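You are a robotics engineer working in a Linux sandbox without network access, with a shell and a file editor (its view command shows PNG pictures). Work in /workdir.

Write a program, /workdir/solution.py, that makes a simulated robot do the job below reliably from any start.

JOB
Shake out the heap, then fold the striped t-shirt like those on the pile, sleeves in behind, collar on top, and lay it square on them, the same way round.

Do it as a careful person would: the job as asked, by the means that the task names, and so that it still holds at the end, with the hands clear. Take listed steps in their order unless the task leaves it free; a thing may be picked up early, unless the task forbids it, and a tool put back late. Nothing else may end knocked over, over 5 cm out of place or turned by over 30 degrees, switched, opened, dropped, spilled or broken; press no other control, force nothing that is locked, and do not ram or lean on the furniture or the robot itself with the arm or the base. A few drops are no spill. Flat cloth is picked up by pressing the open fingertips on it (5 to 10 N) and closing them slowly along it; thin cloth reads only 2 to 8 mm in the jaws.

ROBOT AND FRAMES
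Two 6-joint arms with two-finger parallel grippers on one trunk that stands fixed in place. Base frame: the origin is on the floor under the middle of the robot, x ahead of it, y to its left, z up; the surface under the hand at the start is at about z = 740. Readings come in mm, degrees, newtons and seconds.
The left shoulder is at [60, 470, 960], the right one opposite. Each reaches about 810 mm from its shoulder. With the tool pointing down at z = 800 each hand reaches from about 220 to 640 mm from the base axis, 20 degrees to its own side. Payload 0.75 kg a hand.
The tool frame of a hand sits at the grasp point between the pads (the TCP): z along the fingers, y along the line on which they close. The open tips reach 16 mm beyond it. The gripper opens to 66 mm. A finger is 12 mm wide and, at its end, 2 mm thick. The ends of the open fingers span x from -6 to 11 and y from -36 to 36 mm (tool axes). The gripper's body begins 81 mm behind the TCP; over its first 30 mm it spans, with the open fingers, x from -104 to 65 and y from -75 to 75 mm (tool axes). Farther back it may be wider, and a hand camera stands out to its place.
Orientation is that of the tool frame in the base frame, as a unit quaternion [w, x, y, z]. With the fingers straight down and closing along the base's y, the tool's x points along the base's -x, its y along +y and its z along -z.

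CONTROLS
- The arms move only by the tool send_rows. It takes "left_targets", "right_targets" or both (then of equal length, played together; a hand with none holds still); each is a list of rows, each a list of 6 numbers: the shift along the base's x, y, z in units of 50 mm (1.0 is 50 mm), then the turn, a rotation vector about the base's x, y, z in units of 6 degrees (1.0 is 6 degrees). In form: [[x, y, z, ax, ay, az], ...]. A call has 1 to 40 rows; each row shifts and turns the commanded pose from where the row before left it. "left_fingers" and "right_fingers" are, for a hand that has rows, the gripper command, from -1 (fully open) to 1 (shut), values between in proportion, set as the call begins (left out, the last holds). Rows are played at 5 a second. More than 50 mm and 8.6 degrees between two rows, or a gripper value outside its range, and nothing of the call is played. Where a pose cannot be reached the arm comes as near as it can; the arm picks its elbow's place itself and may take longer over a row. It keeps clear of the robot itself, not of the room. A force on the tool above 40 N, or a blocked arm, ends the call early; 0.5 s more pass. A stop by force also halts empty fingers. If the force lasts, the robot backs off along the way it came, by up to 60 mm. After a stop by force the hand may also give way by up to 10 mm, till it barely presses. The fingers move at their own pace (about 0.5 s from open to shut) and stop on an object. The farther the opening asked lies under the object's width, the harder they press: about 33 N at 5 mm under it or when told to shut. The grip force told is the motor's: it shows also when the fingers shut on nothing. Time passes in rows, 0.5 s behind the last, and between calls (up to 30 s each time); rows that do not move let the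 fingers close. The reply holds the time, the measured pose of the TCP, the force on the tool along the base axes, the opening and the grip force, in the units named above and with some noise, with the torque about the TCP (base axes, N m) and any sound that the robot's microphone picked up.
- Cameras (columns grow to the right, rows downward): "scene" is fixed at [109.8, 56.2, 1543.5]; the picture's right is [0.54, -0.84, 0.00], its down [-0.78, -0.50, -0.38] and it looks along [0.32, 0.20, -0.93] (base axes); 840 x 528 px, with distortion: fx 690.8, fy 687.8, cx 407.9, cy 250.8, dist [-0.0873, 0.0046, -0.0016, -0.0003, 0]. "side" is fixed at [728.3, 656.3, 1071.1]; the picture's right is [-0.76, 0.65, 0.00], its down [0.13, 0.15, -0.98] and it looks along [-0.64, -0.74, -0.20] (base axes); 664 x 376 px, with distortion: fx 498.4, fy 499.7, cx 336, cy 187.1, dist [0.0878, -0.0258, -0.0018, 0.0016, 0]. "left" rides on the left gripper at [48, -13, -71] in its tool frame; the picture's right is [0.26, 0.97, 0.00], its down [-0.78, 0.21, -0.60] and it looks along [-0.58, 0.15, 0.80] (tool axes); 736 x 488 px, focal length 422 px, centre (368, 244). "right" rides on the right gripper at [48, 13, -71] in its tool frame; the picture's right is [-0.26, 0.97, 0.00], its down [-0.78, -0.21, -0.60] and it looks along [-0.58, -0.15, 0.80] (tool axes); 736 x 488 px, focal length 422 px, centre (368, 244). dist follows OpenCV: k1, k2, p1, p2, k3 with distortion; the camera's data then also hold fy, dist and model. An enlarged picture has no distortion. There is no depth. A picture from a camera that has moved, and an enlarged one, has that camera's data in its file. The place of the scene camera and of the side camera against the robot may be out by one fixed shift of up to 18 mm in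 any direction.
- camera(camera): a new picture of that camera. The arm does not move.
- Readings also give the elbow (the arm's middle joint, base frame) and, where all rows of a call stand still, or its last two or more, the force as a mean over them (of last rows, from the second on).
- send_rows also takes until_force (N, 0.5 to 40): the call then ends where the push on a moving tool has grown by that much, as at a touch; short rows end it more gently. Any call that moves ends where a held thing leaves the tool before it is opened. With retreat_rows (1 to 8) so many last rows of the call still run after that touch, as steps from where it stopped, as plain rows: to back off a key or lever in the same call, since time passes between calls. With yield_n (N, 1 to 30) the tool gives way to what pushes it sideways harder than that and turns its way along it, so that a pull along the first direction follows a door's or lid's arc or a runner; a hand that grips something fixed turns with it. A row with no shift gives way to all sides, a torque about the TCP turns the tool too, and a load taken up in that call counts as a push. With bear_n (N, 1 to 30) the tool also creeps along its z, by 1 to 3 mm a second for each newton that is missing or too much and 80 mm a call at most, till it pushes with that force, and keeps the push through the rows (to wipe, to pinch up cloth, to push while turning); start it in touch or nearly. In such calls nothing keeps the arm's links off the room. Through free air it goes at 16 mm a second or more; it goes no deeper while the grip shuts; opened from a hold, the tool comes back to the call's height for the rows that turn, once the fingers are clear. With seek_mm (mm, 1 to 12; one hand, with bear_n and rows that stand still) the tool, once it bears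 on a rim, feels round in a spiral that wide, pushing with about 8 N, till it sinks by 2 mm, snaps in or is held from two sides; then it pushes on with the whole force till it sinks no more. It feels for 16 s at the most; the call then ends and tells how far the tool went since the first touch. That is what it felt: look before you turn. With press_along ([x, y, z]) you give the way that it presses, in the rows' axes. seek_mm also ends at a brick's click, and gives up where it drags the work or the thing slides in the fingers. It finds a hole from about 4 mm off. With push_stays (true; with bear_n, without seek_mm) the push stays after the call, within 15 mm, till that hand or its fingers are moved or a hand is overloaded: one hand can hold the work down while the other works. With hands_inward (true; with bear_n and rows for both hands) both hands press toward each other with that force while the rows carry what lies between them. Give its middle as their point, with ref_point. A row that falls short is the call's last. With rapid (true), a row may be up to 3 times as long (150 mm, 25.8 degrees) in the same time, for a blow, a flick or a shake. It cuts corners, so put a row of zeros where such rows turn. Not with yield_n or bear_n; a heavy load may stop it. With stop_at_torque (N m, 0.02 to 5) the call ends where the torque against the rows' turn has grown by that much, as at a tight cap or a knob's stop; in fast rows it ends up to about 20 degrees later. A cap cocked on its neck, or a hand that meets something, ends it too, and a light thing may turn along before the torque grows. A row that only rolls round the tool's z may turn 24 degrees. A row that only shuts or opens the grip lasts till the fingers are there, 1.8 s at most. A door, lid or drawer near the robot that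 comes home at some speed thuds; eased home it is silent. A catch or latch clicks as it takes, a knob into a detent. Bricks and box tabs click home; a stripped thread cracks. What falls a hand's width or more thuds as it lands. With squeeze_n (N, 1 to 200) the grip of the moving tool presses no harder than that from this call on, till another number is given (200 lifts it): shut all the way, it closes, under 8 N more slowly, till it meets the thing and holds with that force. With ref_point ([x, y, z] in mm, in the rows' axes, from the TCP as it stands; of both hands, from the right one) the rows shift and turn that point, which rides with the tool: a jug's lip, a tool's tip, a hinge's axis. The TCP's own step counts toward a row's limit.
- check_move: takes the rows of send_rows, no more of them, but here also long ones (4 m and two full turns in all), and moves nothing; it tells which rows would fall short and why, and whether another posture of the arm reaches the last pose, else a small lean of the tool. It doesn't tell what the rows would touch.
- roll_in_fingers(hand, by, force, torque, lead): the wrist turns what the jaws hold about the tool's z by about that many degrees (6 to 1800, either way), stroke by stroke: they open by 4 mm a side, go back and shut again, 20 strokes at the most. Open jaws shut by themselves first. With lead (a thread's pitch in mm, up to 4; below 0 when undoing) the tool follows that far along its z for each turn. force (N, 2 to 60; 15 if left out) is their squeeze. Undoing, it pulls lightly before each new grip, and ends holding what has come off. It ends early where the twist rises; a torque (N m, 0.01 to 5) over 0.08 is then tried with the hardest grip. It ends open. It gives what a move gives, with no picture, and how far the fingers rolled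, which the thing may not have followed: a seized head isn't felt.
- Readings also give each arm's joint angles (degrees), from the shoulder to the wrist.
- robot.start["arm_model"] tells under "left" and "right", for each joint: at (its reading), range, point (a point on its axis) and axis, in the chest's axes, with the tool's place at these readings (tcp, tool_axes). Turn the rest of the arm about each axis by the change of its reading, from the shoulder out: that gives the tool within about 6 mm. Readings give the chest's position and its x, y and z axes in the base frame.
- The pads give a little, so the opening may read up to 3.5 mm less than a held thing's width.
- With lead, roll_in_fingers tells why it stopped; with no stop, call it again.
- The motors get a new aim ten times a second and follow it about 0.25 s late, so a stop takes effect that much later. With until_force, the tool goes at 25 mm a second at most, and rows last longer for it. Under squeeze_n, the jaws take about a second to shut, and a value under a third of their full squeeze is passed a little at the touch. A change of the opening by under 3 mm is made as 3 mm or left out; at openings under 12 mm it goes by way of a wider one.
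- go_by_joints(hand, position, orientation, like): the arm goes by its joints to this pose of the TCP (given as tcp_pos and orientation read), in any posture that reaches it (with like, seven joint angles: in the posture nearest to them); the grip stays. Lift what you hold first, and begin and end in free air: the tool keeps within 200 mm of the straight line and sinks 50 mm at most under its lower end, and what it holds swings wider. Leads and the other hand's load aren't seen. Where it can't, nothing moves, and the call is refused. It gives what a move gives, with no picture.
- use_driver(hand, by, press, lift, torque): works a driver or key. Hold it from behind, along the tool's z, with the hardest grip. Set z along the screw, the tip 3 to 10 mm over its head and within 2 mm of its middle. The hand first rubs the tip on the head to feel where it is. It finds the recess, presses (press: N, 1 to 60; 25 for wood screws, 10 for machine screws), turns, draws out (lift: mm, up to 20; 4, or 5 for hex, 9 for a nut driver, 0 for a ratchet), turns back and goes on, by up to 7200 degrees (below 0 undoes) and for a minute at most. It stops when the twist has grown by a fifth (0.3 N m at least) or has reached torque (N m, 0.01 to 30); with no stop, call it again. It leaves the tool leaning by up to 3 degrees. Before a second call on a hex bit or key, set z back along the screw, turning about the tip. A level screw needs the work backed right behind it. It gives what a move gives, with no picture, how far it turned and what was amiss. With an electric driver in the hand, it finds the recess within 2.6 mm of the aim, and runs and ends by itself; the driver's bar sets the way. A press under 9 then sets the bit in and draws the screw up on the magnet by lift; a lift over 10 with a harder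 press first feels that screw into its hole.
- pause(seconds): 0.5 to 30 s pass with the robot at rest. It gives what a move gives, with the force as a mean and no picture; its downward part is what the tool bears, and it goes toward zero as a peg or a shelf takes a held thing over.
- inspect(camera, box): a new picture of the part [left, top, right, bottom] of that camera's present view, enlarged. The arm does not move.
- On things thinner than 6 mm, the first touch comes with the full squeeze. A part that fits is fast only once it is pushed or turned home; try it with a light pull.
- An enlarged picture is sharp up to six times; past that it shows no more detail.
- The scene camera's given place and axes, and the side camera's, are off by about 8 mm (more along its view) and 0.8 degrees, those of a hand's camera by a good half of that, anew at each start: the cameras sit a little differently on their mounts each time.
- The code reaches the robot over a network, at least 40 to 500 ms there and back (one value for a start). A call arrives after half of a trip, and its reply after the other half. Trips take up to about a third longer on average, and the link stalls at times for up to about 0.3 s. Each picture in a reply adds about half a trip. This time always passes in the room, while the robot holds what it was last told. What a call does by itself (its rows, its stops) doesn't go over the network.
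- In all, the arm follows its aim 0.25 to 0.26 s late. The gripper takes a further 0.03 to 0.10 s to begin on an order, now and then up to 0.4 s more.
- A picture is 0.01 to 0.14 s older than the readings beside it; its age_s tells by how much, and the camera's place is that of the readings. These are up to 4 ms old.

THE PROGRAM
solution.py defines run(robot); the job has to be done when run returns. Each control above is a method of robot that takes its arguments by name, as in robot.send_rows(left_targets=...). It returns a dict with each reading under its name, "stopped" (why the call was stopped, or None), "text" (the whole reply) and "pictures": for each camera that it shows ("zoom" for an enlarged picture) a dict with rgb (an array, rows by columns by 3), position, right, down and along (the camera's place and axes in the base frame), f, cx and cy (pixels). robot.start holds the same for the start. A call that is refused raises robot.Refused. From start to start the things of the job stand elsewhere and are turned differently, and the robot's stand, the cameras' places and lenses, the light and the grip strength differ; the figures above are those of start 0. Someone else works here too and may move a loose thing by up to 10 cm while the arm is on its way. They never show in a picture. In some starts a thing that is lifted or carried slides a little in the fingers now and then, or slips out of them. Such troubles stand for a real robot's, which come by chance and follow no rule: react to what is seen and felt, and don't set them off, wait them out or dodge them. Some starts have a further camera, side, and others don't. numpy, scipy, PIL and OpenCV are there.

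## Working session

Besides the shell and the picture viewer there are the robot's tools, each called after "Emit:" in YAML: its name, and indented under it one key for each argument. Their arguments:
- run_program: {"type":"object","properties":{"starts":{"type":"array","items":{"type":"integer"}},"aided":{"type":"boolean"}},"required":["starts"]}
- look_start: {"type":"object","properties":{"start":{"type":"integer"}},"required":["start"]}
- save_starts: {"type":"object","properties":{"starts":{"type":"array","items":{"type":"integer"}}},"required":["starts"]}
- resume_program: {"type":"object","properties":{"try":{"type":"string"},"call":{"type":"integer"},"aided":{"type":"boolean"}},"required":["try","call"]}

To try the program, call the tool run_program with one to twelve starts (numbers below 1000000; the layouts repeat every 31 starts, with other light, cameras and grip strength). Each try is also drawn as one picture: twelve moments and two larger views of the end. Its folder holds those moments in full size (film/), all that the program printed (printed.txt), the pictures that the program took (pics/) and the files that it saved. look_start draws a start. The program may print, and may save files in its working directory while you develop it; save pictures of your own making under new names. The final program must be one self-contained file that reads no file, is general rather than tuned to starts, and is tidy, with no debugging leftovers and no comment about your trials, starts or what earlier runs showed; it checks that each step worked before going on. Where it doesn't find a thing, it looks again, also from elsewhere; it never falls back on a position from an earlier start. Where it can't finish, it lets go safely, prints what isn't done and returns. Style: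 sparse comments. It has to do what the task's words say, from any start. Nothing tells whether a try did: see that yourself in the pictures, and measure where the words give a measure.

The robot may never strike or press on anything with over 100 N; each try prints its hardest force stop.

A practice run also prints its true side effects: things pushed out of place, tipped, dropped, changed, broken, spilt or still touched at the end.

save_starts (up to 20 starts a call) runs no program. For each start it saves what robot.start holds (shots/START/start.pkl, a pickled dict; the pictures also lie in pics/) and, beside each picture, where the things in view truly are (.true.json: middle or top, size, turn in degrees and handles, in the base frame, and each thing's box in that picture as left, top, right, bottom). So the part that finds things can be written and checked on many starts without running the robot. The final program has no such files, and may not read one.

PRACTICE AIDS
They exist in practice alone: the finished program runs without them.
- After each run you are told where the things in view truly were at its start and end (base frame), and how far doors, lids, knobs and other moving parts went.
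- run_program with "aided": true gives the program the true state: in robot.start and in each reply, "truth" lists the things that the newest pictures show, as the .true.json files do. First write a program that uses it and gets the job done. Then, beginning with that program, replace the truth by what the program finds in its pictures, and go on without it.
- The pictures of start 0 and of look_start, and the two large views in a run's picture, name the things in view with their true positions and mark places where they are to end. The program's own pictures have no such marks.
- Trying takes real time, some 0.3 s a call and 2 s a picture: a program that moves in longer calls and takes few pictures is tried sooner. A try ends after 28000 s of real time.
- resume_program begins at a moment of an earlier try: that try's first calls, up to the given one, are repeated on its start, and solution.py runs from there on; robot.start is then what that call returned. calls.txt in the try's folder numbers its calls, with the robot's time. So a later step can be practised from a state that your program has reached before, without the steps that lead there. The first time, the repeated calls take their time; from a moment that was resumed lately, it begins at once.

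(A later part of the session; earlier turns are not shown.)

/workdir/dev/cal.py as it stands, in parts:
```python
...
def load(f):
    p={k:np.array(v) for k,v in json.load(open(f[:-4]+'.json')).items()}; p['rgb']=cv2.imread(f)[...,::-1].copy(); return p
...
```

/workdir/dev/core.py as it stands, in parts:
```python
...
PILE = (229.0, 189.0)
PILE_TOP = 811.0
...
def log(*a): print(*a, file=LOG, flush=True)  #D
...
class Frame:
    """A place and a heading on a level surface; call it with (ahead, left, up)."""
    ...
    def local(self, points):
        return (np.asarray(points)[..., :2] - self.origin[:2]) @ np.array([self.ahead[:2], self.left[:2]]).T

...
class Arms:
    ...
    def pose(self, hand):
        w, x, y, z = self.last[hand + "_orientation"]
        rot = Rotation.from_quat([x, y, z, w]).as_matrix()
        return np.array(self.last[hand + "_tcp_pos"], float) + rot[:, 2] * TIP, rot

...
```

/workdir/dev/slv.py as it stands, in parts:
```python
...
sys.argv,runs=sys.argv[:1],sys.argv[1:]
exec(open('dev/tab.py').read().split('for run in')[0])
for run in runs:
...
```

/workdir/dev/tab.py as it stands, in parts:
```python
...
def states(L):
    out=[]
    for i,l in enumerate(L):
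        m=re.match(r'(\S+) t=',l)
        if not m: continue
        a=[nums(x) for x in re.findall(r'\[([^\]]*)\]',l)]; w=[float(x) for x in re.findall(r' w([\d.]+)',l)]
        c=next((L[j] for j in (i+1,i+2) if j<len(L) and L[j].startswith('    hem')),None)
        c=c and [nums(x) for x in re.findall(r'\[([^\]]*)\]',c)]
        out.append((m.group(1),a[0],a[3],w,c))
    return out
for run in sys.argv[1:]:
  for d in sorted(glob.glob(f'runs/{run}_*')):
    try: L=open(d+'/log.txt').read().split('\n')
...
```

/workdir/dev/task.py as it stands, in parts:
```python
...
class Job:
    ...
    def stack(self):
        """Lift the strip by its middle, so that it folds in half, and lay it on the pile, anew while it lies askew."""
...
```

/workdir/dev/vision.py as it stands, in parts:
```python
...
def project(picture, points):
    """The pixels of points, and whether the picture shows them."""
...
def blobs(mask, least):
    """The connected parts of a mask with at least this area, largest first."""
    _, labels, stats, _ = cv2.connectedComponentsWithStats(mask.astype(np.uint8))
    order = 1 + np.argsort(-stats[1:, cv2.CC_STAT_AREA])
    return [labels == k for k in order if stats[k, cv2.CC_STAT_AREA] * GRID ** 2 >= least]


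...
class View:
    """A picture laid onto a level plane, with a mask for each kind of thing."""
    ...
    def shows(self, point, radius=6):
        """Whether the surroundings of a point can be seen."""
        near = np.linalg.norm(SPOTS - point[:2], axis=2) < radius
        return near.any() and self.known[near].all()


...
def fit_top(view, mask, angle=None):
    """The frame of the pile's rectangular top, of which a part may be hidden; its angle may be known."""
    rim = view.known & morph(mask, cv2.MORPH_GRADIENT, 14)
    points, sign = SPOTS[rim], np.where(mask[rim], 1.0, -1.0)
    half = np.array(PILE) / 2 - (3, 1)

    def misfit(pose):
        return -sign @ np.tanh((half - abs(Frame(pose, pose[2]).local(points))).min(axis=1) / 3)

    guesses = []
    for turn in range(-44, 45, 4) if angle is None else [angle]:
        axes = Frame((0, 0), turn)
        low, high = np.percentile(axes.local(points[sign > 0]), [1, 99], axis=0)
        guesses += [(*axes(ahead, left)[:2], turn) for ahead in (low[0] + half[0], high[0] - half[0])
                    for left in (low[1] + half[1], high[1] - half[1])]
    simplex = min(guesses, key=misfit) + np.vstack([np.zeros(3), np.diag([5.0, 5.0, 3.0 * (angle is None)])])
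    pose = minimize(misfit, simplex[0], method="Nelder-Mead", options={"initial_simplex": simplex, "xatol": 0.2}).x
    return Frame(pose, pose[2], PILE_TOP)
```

View /workdir/view/m.jpg

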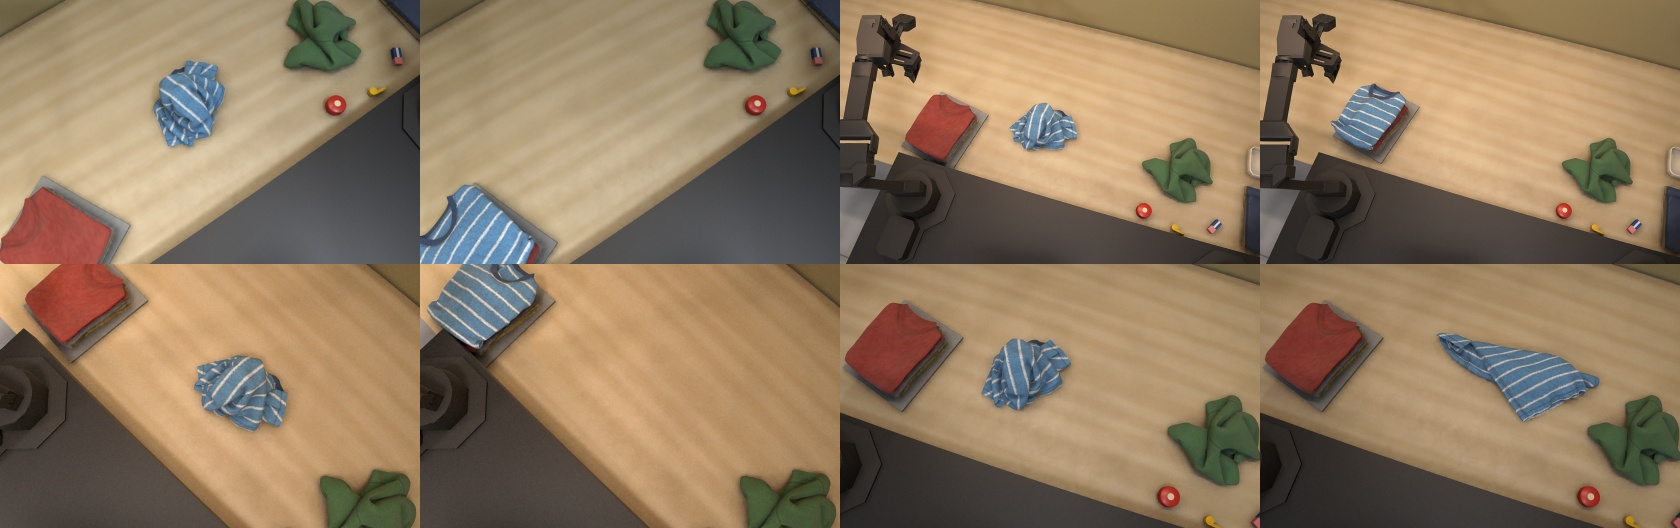

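```bash
cd /workdir; cat > /tmp/ov.py <<'E'
import sys,glob,json,cv2,numpy as np,os,re
os.chdir('/tmp'); exec(open('/workdir/dev/core.py').read()+open('/workdir/dev/vision.py').read()); os.chdir('/workdir')
def nums(s): return np.array([float(x) for x in re.findall(r'-?\d+\.?\d*',s)])
T=[]
for s in (154,152,159,176,166,153):
    d=f'runs/029_start{s}'; f=sorted(glob.glob(d+'/pics/*_scene.png'))[1]
    p={k:np.array(v) for k,v in json.load(open(f[:-4]+'.json')).items()}; p['rgb']=cv2.imread(f)[...,::-1]
    l=next(l for l in open(d+'/log.txt') if l.startswith('  pile')); n=nums(l); fit=Frame(n[:2],n[2],811); tr=Frame(n[3:5],n[6],811)
    im=cv2.resize(cv2.imread(f),None,fx=2,fy=2,interpolation=cv2.INTER_CUBIC)
    for fr,c,(a,b),dz in ((fit,(0,255,255),(114.5,94.5),-5),(tr,(0,255,0),(114.5,94.5),0),(tr,(255,0,0),(127.5,107.5),-62)):
        u,v,_=project(p,np.array([fr(a*i,b*j,dz) for i,j in((1,1),(1,-1),(-1,-1),(-1,1))])); cv2.polylines(im,[np.stack([u*2,v*2],1).astype('i4')],True,c,1)
    u,v,_=project(p,tr(0,0,-30)[None]); T.append(cv2.getRectSubPix(im,(480,440),(float(max(u[0]*2,240)),float(v[0]*2))))
    print(s,p['position'],[k for k in p if k!='rgb'])
cv2.imwrite('view/m.jpg',np.vstack([np.hstack(T[:3]),np.hstack(T[3:])]))
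E
python3 /tmp/ov.py
```

```text
154 [ -42.   31. 1882.] ['position', 'right', 'down', 'along', 'f', 'cx', 'cy', 'fy', 'dist', 'model', 'age_s']
152 [ 161.  120. 1584.] ['position', 'right', 'down', 'along', 'f', 'cx', 'cy', 'fy', 'dist', 'model', 'age_s']
159 [ 126.   24. 1591.] ['position', 'right', 'down', 'along', 'f', 'cx', 'cy', 'fy', 'dist', 'model', 'age_s']
176 [ 541.  137. 1545.] ['position', 'right', 'down', 'along', 'f', 'cx', 'cy', 'fy', 'dist', 'model', 'age_s']
166 [ 229.   92. 1574.] ['position', 'right', 'down', 'along', 'f', 'cx', 'cy', 'fy', 'dist', 'model', 'age_s']
153 [ 574. -110. 1555.] ['position', 'right', 'down', 'along', 'f', 'cx', 'cy', 'fy', 'dist', 'model', 'age_s']
```

View /workdir/view/m.jpg

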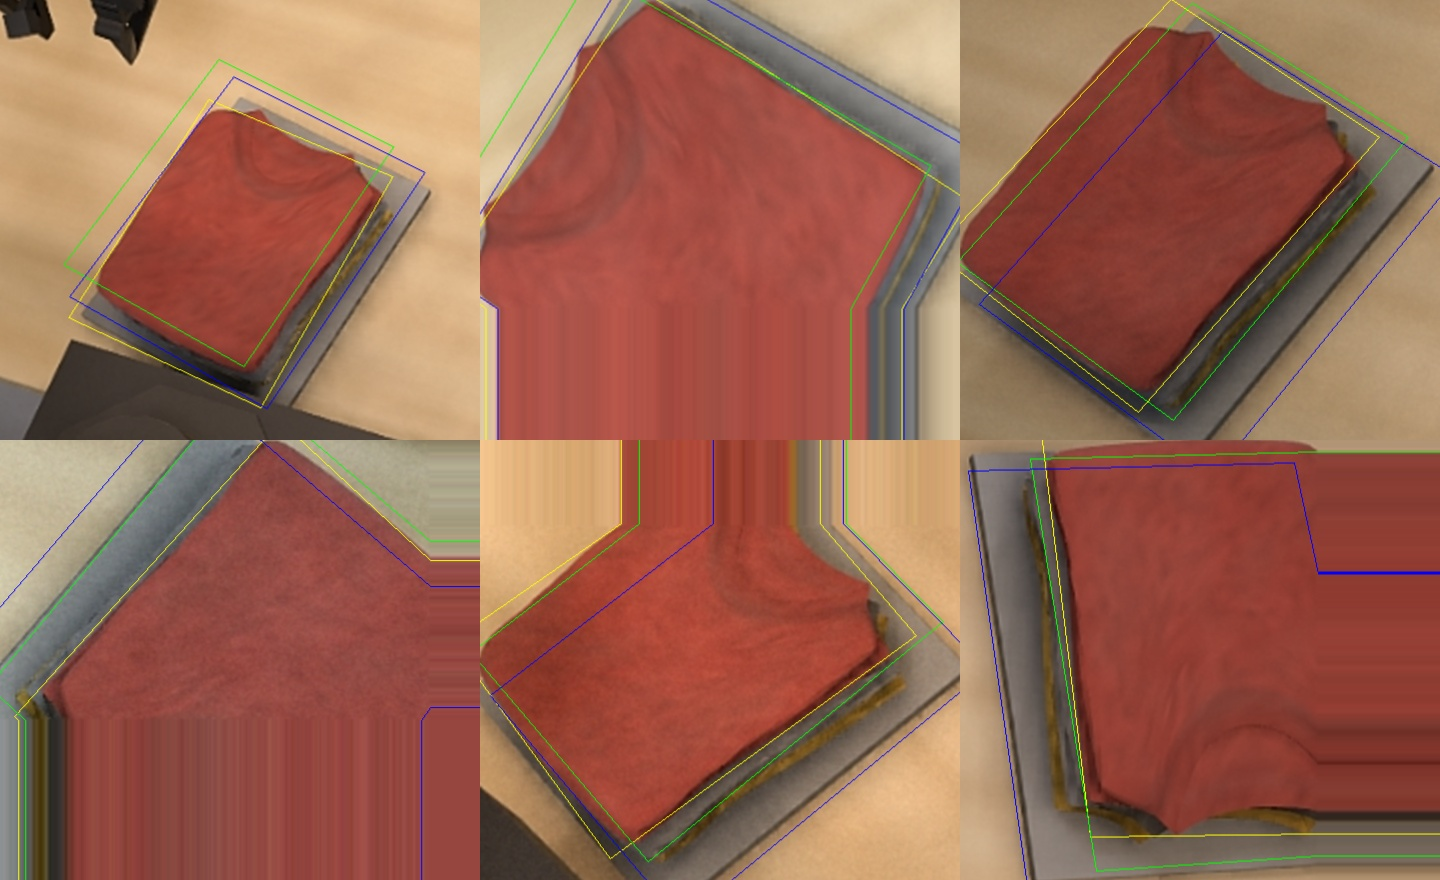

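```bash
cd /workdir; cat > dev/pilefit.py <<'E'
import sys,glob,json,cv2,numpy as np,os,re,pickle
os.chdir('/tmp'); exec(open('/workdir/dev/core.py').read()+open('/workdir/dev/vision.py').read()); os.chdir('/workdir')
np.set_printoptions(precision=1)
E_=[];acc=[]
for n in range(40):
    st=pickle.load(open(f'shots/{n}/start.pkl','rb')); p=st['pictures']['scene']
    T={t['name']:t for t in json.load(open(glob.glob(f'shots/{n}/pics/*scene.true.json')[0]))['things']}
    if 'folded red t-shirt' not in T: continue
    t=T['folded red t-shirt']; tr=Frame(t['centre'],t['yaw']+90)
    v=View(p,PILE_TOP-5); b=blobs(v.red,0.35*229*189)
    if not b: continue
    f=fit_top(v,b[0]); fr=b[0].sum()*4/229/189
    if len(sys.argv)>1 and fr>0.8 and all(v.shows(f(a,c),4) for a in(-128,128) for c in(-60,60)):
        A,B=np.meshgrid(np.arange(-130,131,1.),np.arange(-110,111,1.),indexing='ij'); g=Frame(f.origin,tr.angle); X=g.origin+A[...,None]*g.ahead+B[...,None]*g.left
        m=cv2.remap(b[0].astype('f4'),((X[...,1]+620)/2).astype('f4'),((X[...,0]-176)/2).astype('f4'),cv2.INTER_LINEAR)
        c=[(m*A).sum()/m.sum(),(m*B).sum()/m.sum()]; acc.append(cv2.warpAffine(m,np.float32([[1,0,-c[1]],[0,1,-c[0]]]),m.shape[::-1]))
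    E_.append((*(f.origin-tr.origin)[:2],f.angle-tr.angle,fr))
E_=np.array(E_); print(len(E_),'mean',E_.mean(0),'sd',E_.std(0),'angles',np.sort(E_[:,2]).round().astype(int))
if acc:
    M=np.mean(acc,0)>0.5; print(len(acc))
    print('left: near far',[(l,np.nonzero(M[:,l+110])[0][[0,-1]]-130) for l in range(-88,89,11) if M[:,l+110].any()])
    print('ahead: r l',[(a,np.nonzero(M[a+130])[0][[0,-1]]-110) for a in range(-100,101,25) if M[a+130].any()])
E
python3 dev/pilefit.py 1 | sed 's/array//g'
```

```text
30 mean [-0.5  6.1 -0.6  0.7] sd [10.7 14.5  2.1  0.2] angles [-4 -3 -3 -3 -3 -2 -2 -2 -2 -2 -2 -2 -2 -2 -1 -1 -1 -1 -1  0  0  1  2  2  2  2  3  3  3  4]
5
left: near far [(-88, ([-89,  95])), (-77, ([-103,   97])), (-66, ([-104,  101])), (-55, ([-106,  110])), (-44, ([-106,  111])), (-33, ([-107,  105])), (-22, ([-108,  101])), (-11, ([-108,  100])), (0, ([-107,  101])), (11, ([-109,  102])), (22, ([-108,  104])), (33, ([-107,  107])), (44, ([-106,  111])), (55, ([-105,  110])), (66, ([-104,  102])), (77, ([-101,   98])), (88, ([-74,  89]))]
ahead: r l [(-100, ([-84,  78])), (-75, ([-88,  87])), (-50, ([-86,  89])), (-25, ([-87,  90])), (0, ([-89,  93])), (25, ([-92,  93])), (50, ([-94,  94])), (75, ([-96,  93])), (100, ([-69,  72]))]
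```

```bash
cd /workdir; python3 - <<'E'
s=open('dev/vision.py').read()
a='''    half = np.array(PILE) / 2 - (3, 1)

    def misfit(pose):
        return -sign @ np.tanh((half - abs(Frame(pose, pose[2]).local(points))).min(axis=1) / 3)
'''
b='''    half = np.array(PILE) / 2 - (5, 3)

    def misfit(pose):
        ahead, left = Frame(pose, pose[2]).local(points).T
        neckline = half[0] - np.interp(abs(left), [20, 50, 66, 90], [10, 0, 9, 19])
        depth = np.min([half[1] + ahead / 20 - abs(left), half[0] + ahead, neckline - ahead], axis=0)
        return -sign @ np.tanh(depth / 3)
'''
assert a in s; s=s.replace(a,b).replace("The frame of the pile's rectangular top,","The frame of the pile's top shirt,")
open('dev/vision.py','w').write(s)
E
python3 dev/pilefit.py; grep -E "^  (pile|push|shift)|^(placed|over)" runs/029_start158/log.txt | sed -E 's/ F\[[^]]*\]//g; s/real=[0-9]+//' | cut -c1-150; grep -A1 -E "^(placed|bundle)" runs/029_start158/log.txt | grep hem; python3 -W ignore dev/lie.py 029 placed >/dev/null
```

```text
30 mean [-1.   5.7  0.1  0.7] sd [10.  12.9  0.7  0.2] angles [-2 -1 -1 -1 -1  0  0  0  0  0  0  0  0  0  0  0  0  0  0  0  0  0  1  1  1  1  1  1  1  2]
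  pile None None ([420.0, 318.0, 801.0], -19.0)
  pile [ 380.  520. 1150.] (426,306 @-19.6) ([420.0, 318.0, 801.0], -19.0)
  pile [ 426.  306. 1091.] (397,323 @-15.8) ([420.0, 318.0, 801.0], -19.0)
  push (397,323 @-15.8) travel 59 turn 16 drift -20 offset 80 -> (386,384 @-0.0)
  pile None None ([423.0, 374.0, 801.0], -6.0)
  pile [ 380.  520. 1150.] (426,358 @-2.7) ([423.0, 374.0, 801.0], -6.0)
  pile [ 426.  358. 1091.] (397,359 @-0.4) ([423.0, 374.0, 801.0], -6.0)
  shift [3. 5.]
  pile None None ([423.0, 374.0, 801.0], -6.0)
  pile [ 380.  520. 1150.] (426,358 @-3.8) ([423.0, 374.0, 801.0], -6.0)
  pile [ 426.  358. 1091.] (397,359 @-0.6) ([423.0, 374.0, 801.0], -6.0)
  push (397,359 @-0.6) travel -143 turn 5 drift -48 offset 30 -> (354,214 @4.0)
  pile None (395,229 @-2.5) None
over t=182.3  l:[ 512.  273. 1040.] e[ 0. -0. -5.] w6.7 r:[ 505.  179. 1039.] e[-3.  1. -6.] w6.3
placed t=186.1  l:[307. 291. 832.] e[-0.  1. -6.] w6.9 r:[301. 173. 837.] e[-1. -3. -1.] w6.3
over t=190.9  l:[ 514.  257. 1040.] e[-1.  0. -5.] w6.5 r:[ 501.  163. 1037.] e[-2.  1. -8.] w6.3
placed t=194.3  l:[313. 289. 831.] e[-1. -1. -7.] w6.7 r:[296. 172. 835.] e[ 1. -5. -5.] w6.3
over t=199.3  l:[ 517.  247. 1043.] e[ 2.  0. -2.] w6.3 r:[ 499.  154. 1041.] e[-1.  2. -4.] w6.3
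placed t=202.8  l:[317. 288. 828.] e[ 1. -1. -7.] w6.9 r:[292. 173. 834.] e[ 0. -5. -3.] w6.3
  push (395,229 @-2.5) travel 50 turn 0 drift -7 offset 16 -> (390,280 @-2.5)
  push (390,280 @-2.5) travel 44 turn -13 drift -0 offset -70 -> (397,323 @-15.8)
  pile [ 426.  306. 1091.] (395,304 @-15.8) ([403.0, 306.0, 801.0], -17.0)
    hem [408. 281. 829.] [436. 232. 822.] slv [405. 243. 818.] [439. 250. 817.] neck [507. 218. 810.] 0.27 856.0
    hem [433. 256. 827.] [440. 217. 825.] slv [401. 235. 827.] [445. 228. 815.] neck [506. 191. 811.] 0.27 859.0
    hem [427. 271. 824.] [448. 206. 822.] slv [414. 230. 823.] [441. 226. 819.] neck [503. 175. 811.] 0.28 855.0
    hem [428. 271. 823.] [449. 206. 822.] slv [415. 230. 823.] [442. 226. 817.] neck [504. 175. 811.] 0.29 857.0
```

View /workdir/view/m.jpg

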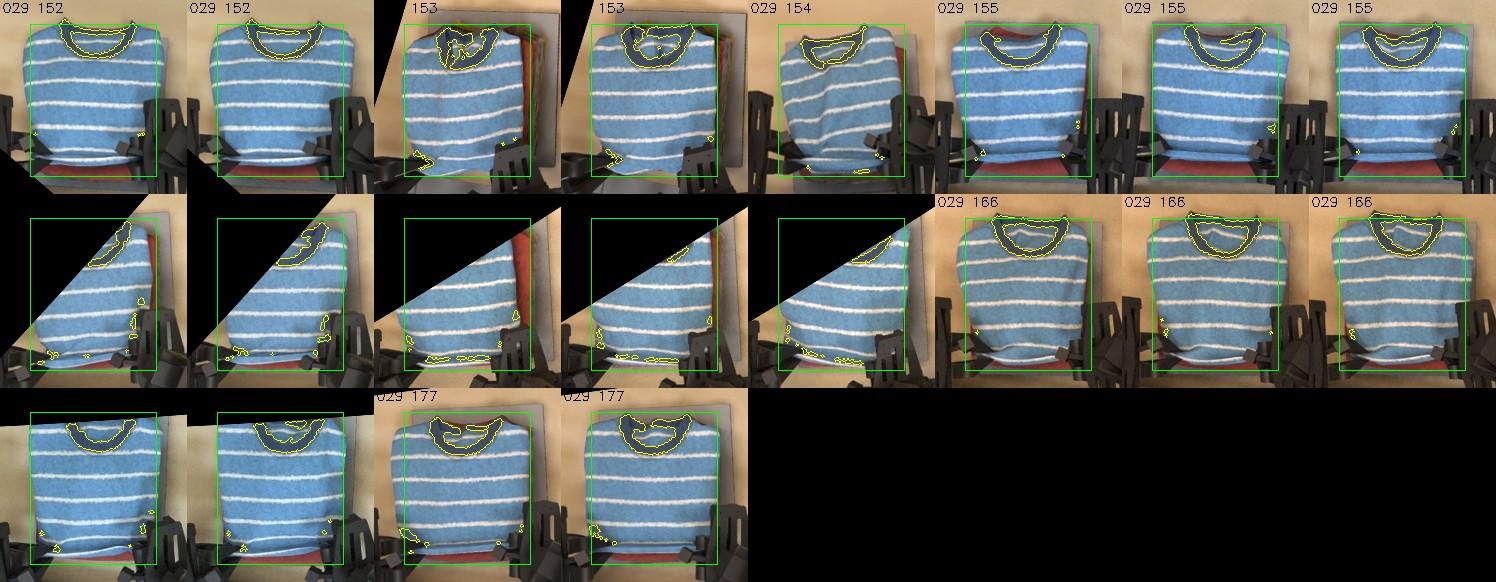

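```bash
cd /workdir; cat > dev/wid.py <<'E'
import sys,glob,re,numpy as np
sys.argv,runs=sys.argv[:1],sys.argv[1:]
exec(open('dev/tab.py').read().split('for run in')[0])
def nn(s): return np.array([float(x) for x in re.findall(r'-?\d+\.?\d*|nan',s)])
for run in runs:
  for d in sorted(glob.glob(f'runs/{run}_*')):
    try: L=open(d+'/log.txt').read().split('\n')
    except: continue
    B=[l for l in L if l.startswith('BUNDLE')]; O=[l for l in L if l.startswith('  outline')]
    if not B: continue
    ev=lambda l:[nn(x) for x in re.findall(r'\[([^\]]*)\]',l)]
    l,r=ev(O[-1]); y=nn(B[0].split(' y ')[1])[:2]; x=nn(B[0].split(' x ')[1])[:2]
    S=states(L); up=[s for s in S if s[0]=='up'][0]; sh=[s for s in S if s[0]=='shut']; k=S.index(up); g=[s for s in S[:k] if s[0]=='shut'][-1]
    i=max(i for i,l_ in enumerate(L) if l_.startswith('second ')); l0,r0=ev([l_ for l_ in L[:i] if l_.startswith('  outline')][-1])
    W=[float(l_.split()[1]) for l_ in L if l_.startswith('  wide')]
    print('%-13s'%d[5:],'flat',(l0-r0),'wide',np.array(W),'strip',(l-r),'grip',g[3],'bundle w %.0f len %.0f'%(y[1]-y[0],x[1]-x[0]),B[0][-4:])
E
python3 dev/wid.py 024 026 027 029
```

```text
024_start124  flat [318. 320. 324. 408. 340.] wide [110.  88.] strip [184. 190. 190. 186. 184.] grip [7.8, 6.2] bundle w 207 len 233 90.]
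024_start125  flat [320. 322. 320. 370. 338.] wide [ 98. 118.] strip [170. 176. 184. 204. 182.] grip [7.3, 7.0] bundle w 205 len 233 74.]
024_start128  flat [317. 319. 318. 386. 332.] wide [ 93. 112.] strip [156. 163. 166. 205. 188.] grip [6.9, 6.3] bundle w 202 len 227 91.]
024_start131  flat [296. 314. 322. 376. 322.] wide [107.  84.] strip [157. 158. 167. 178. 181.] grip [7.6, 5.0] bundle w 193 len 221 94.]
024_start136  flat [316. 324. 320. 422. 308.] wide [112.  92.] strip [186. 177. 174. 172. 180.] grip [6.0, 6.8] bundle w 206 len 227 72.]
024_start138  flat [288. 306. 316. 398. 320.] wide [94. 90.] strip [102. 142. 159. 172. 172.] grip [6.2, 6.6] bundle w 203 len 216 97.]
024_start139  flat [311. 319. 317. 372. 326.] wide [ 95. 109.] strip [168. 172. 164. 176. 164.] grip [5.4, 8.2] bundle w 187 len 230 87.]
024_start18   flat [320. 324. 324. 402. 324.] wide [89. 94.] strip [166. 165. 172. 174. 185.] grip [7.8, 3.7] bundle w 188 len 230 96.]
026_start104  flat [232. 321. 321. 400. 345.] wide [ 81. 102.] strip [150. 156. 167. 179. 178.] grip [6.7, 7.4] bundle w 202 len 233 0.83
026_start125  flat [320. 320. 320. 386. 346.] wide [ 88. 103.] strip [169. 170. 158. 184. 169.] grip [8.3, 7.3] bundle w 202 len 235 0.78
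026_start135  flat [222. 278. 318. 395. 336.] wide [ 93. 101.] strip [124. 170. 182. 186. 190.] grip [6.1, 6.5] bundle w 202 len 235 0.85
026_start138  flat [281. 305. 309. 387. 325.] wide [91. 90.] strip [163. 168. 160. 160. 177.] grip [7.0, 5.2] bundle w 206 len 225 0.81
026_start139  flat [320. 320. 312. 414. 296.] wide [80. 99.] strip [174. 156. 160. 172. 174.] grip [6.8, 6.1] bundle w 196 len 216 0.81
026_start150  flat [294. 318. 318. 392. 312.] wide [ 99. 110.] strip [159. 154. 153. 179. 184.] grip [6.0, 3.9] bundle w 216 len 218 0.78
026_start23   flat [294. 310. 302. 380. 282.] wide [85. 87.] strip [144. 153. 147. 168. 159.] grip [6.0, 7.4] bundle w 197 len 236 0.80
026_start29   flat [228. 316. 316. 380. 332.] wide [92. 98.] strip [152. 186. 182. 178. 170.] grip [8.1, 5.5] bundle w 177 len 178 0.58
026_start33   flat [326. 326. 326. 372. 268.] wide [ 99. 103.] strip [199. 196. 184. 174. 162.] grip [7.4, 7.4] bundle w 212 len 237 0.81
027_start125  flat [320. 322. 322. 396. 330.] wide [ 93. 113.] strip [148. 158. 158. 202. 168.] grip [6.8, 6.2] bundle w 193 len 240 0.83
027_start136  flat [322. 326. 324. 398. 338.] wide [103.  92.] strip [183. 182. 177. 187. 166.] grip [8.1, 6.5] bundle w 209 len 229 0.84
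027_start139  flat [306. 316. 308. 376. 288.] wide [79. 91.] strip [180. 174. 164. 158. 162.] grip [6.5, 7.1] bundle w 204 len 222 0.82
027_start34   flat [289. 317. 319. 408. 306.] wide [98. 87.] strip [158. 161. 160. 176. 156.] grip [8.3, 6.7] bundle w 171 len 188 0.50
027_start61   flat [308. 312. 320. 389. 342.] wide [89. 93.] strip [151. 159. 165. 176. 173.] grip [7.3, 7.6] bundle w 196 len 229 0.84
029_start152  flat [312. 317. 318. 394. 318.] wide [100.  91.] strip [168. 174. 180. 184. 194.] grip [6.5, 6.2] bundle w 216 len 235 0.83
029_start153  flat [308. 318. 318. 406. 224.] wide [89. 90.] strip [168. 170. 164. 168. 164.] grip [7.2, 4.2] bundle w 191 len 229 0.88
029_start154  flat [300. 312. 312. 380. 332.] wide [92. 82.] strip [166. 172. 168. 162. 172.] grip [4.1, 8.8] bundle w 182 len 234 0.85
029_start155  flat [294. 322. 320. 408. 342.] wide [100.  94.] strip [174. 171. 174. 177. 186.] grip [5.9, 5.5] bundle w 200 len 227 0.85
029_start156  flat [306. 316. 318. 330. 250.] wide [98. 76.] strip [154. 152. 136. 162. 164.] grip [6.7, 7.4] bundle w 186 len 225 0.66
029_start158  flat [304. 314. 314. 288. 156.] wide [101.  87.] strip [180. 178. 166. 166.  76.] grip [8.0, 7.3] bundle w 196 len 222 0.64
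029_start166  flat [294. 314. 315. 407. 349.] wide [97. 96.] strip [152. 174. 176. 172. 194.] grip [6.8, 7.2] bundle w 213 len 239 0.81
029_start176  flat [311. 311. 315. 204.  nan] wide [95. 83.] strip [164. 172. 170.  96.  nan] grip [8.1, 5.1] bundle w 195 len 214 0.87
029_start177  flat [307. 316. 321. 398. 142.] wide [98. 95.] strip [172. 190. 192. 190. 106.] grip [6.8, 7.0] bundle w 204 len 227 0.89
```

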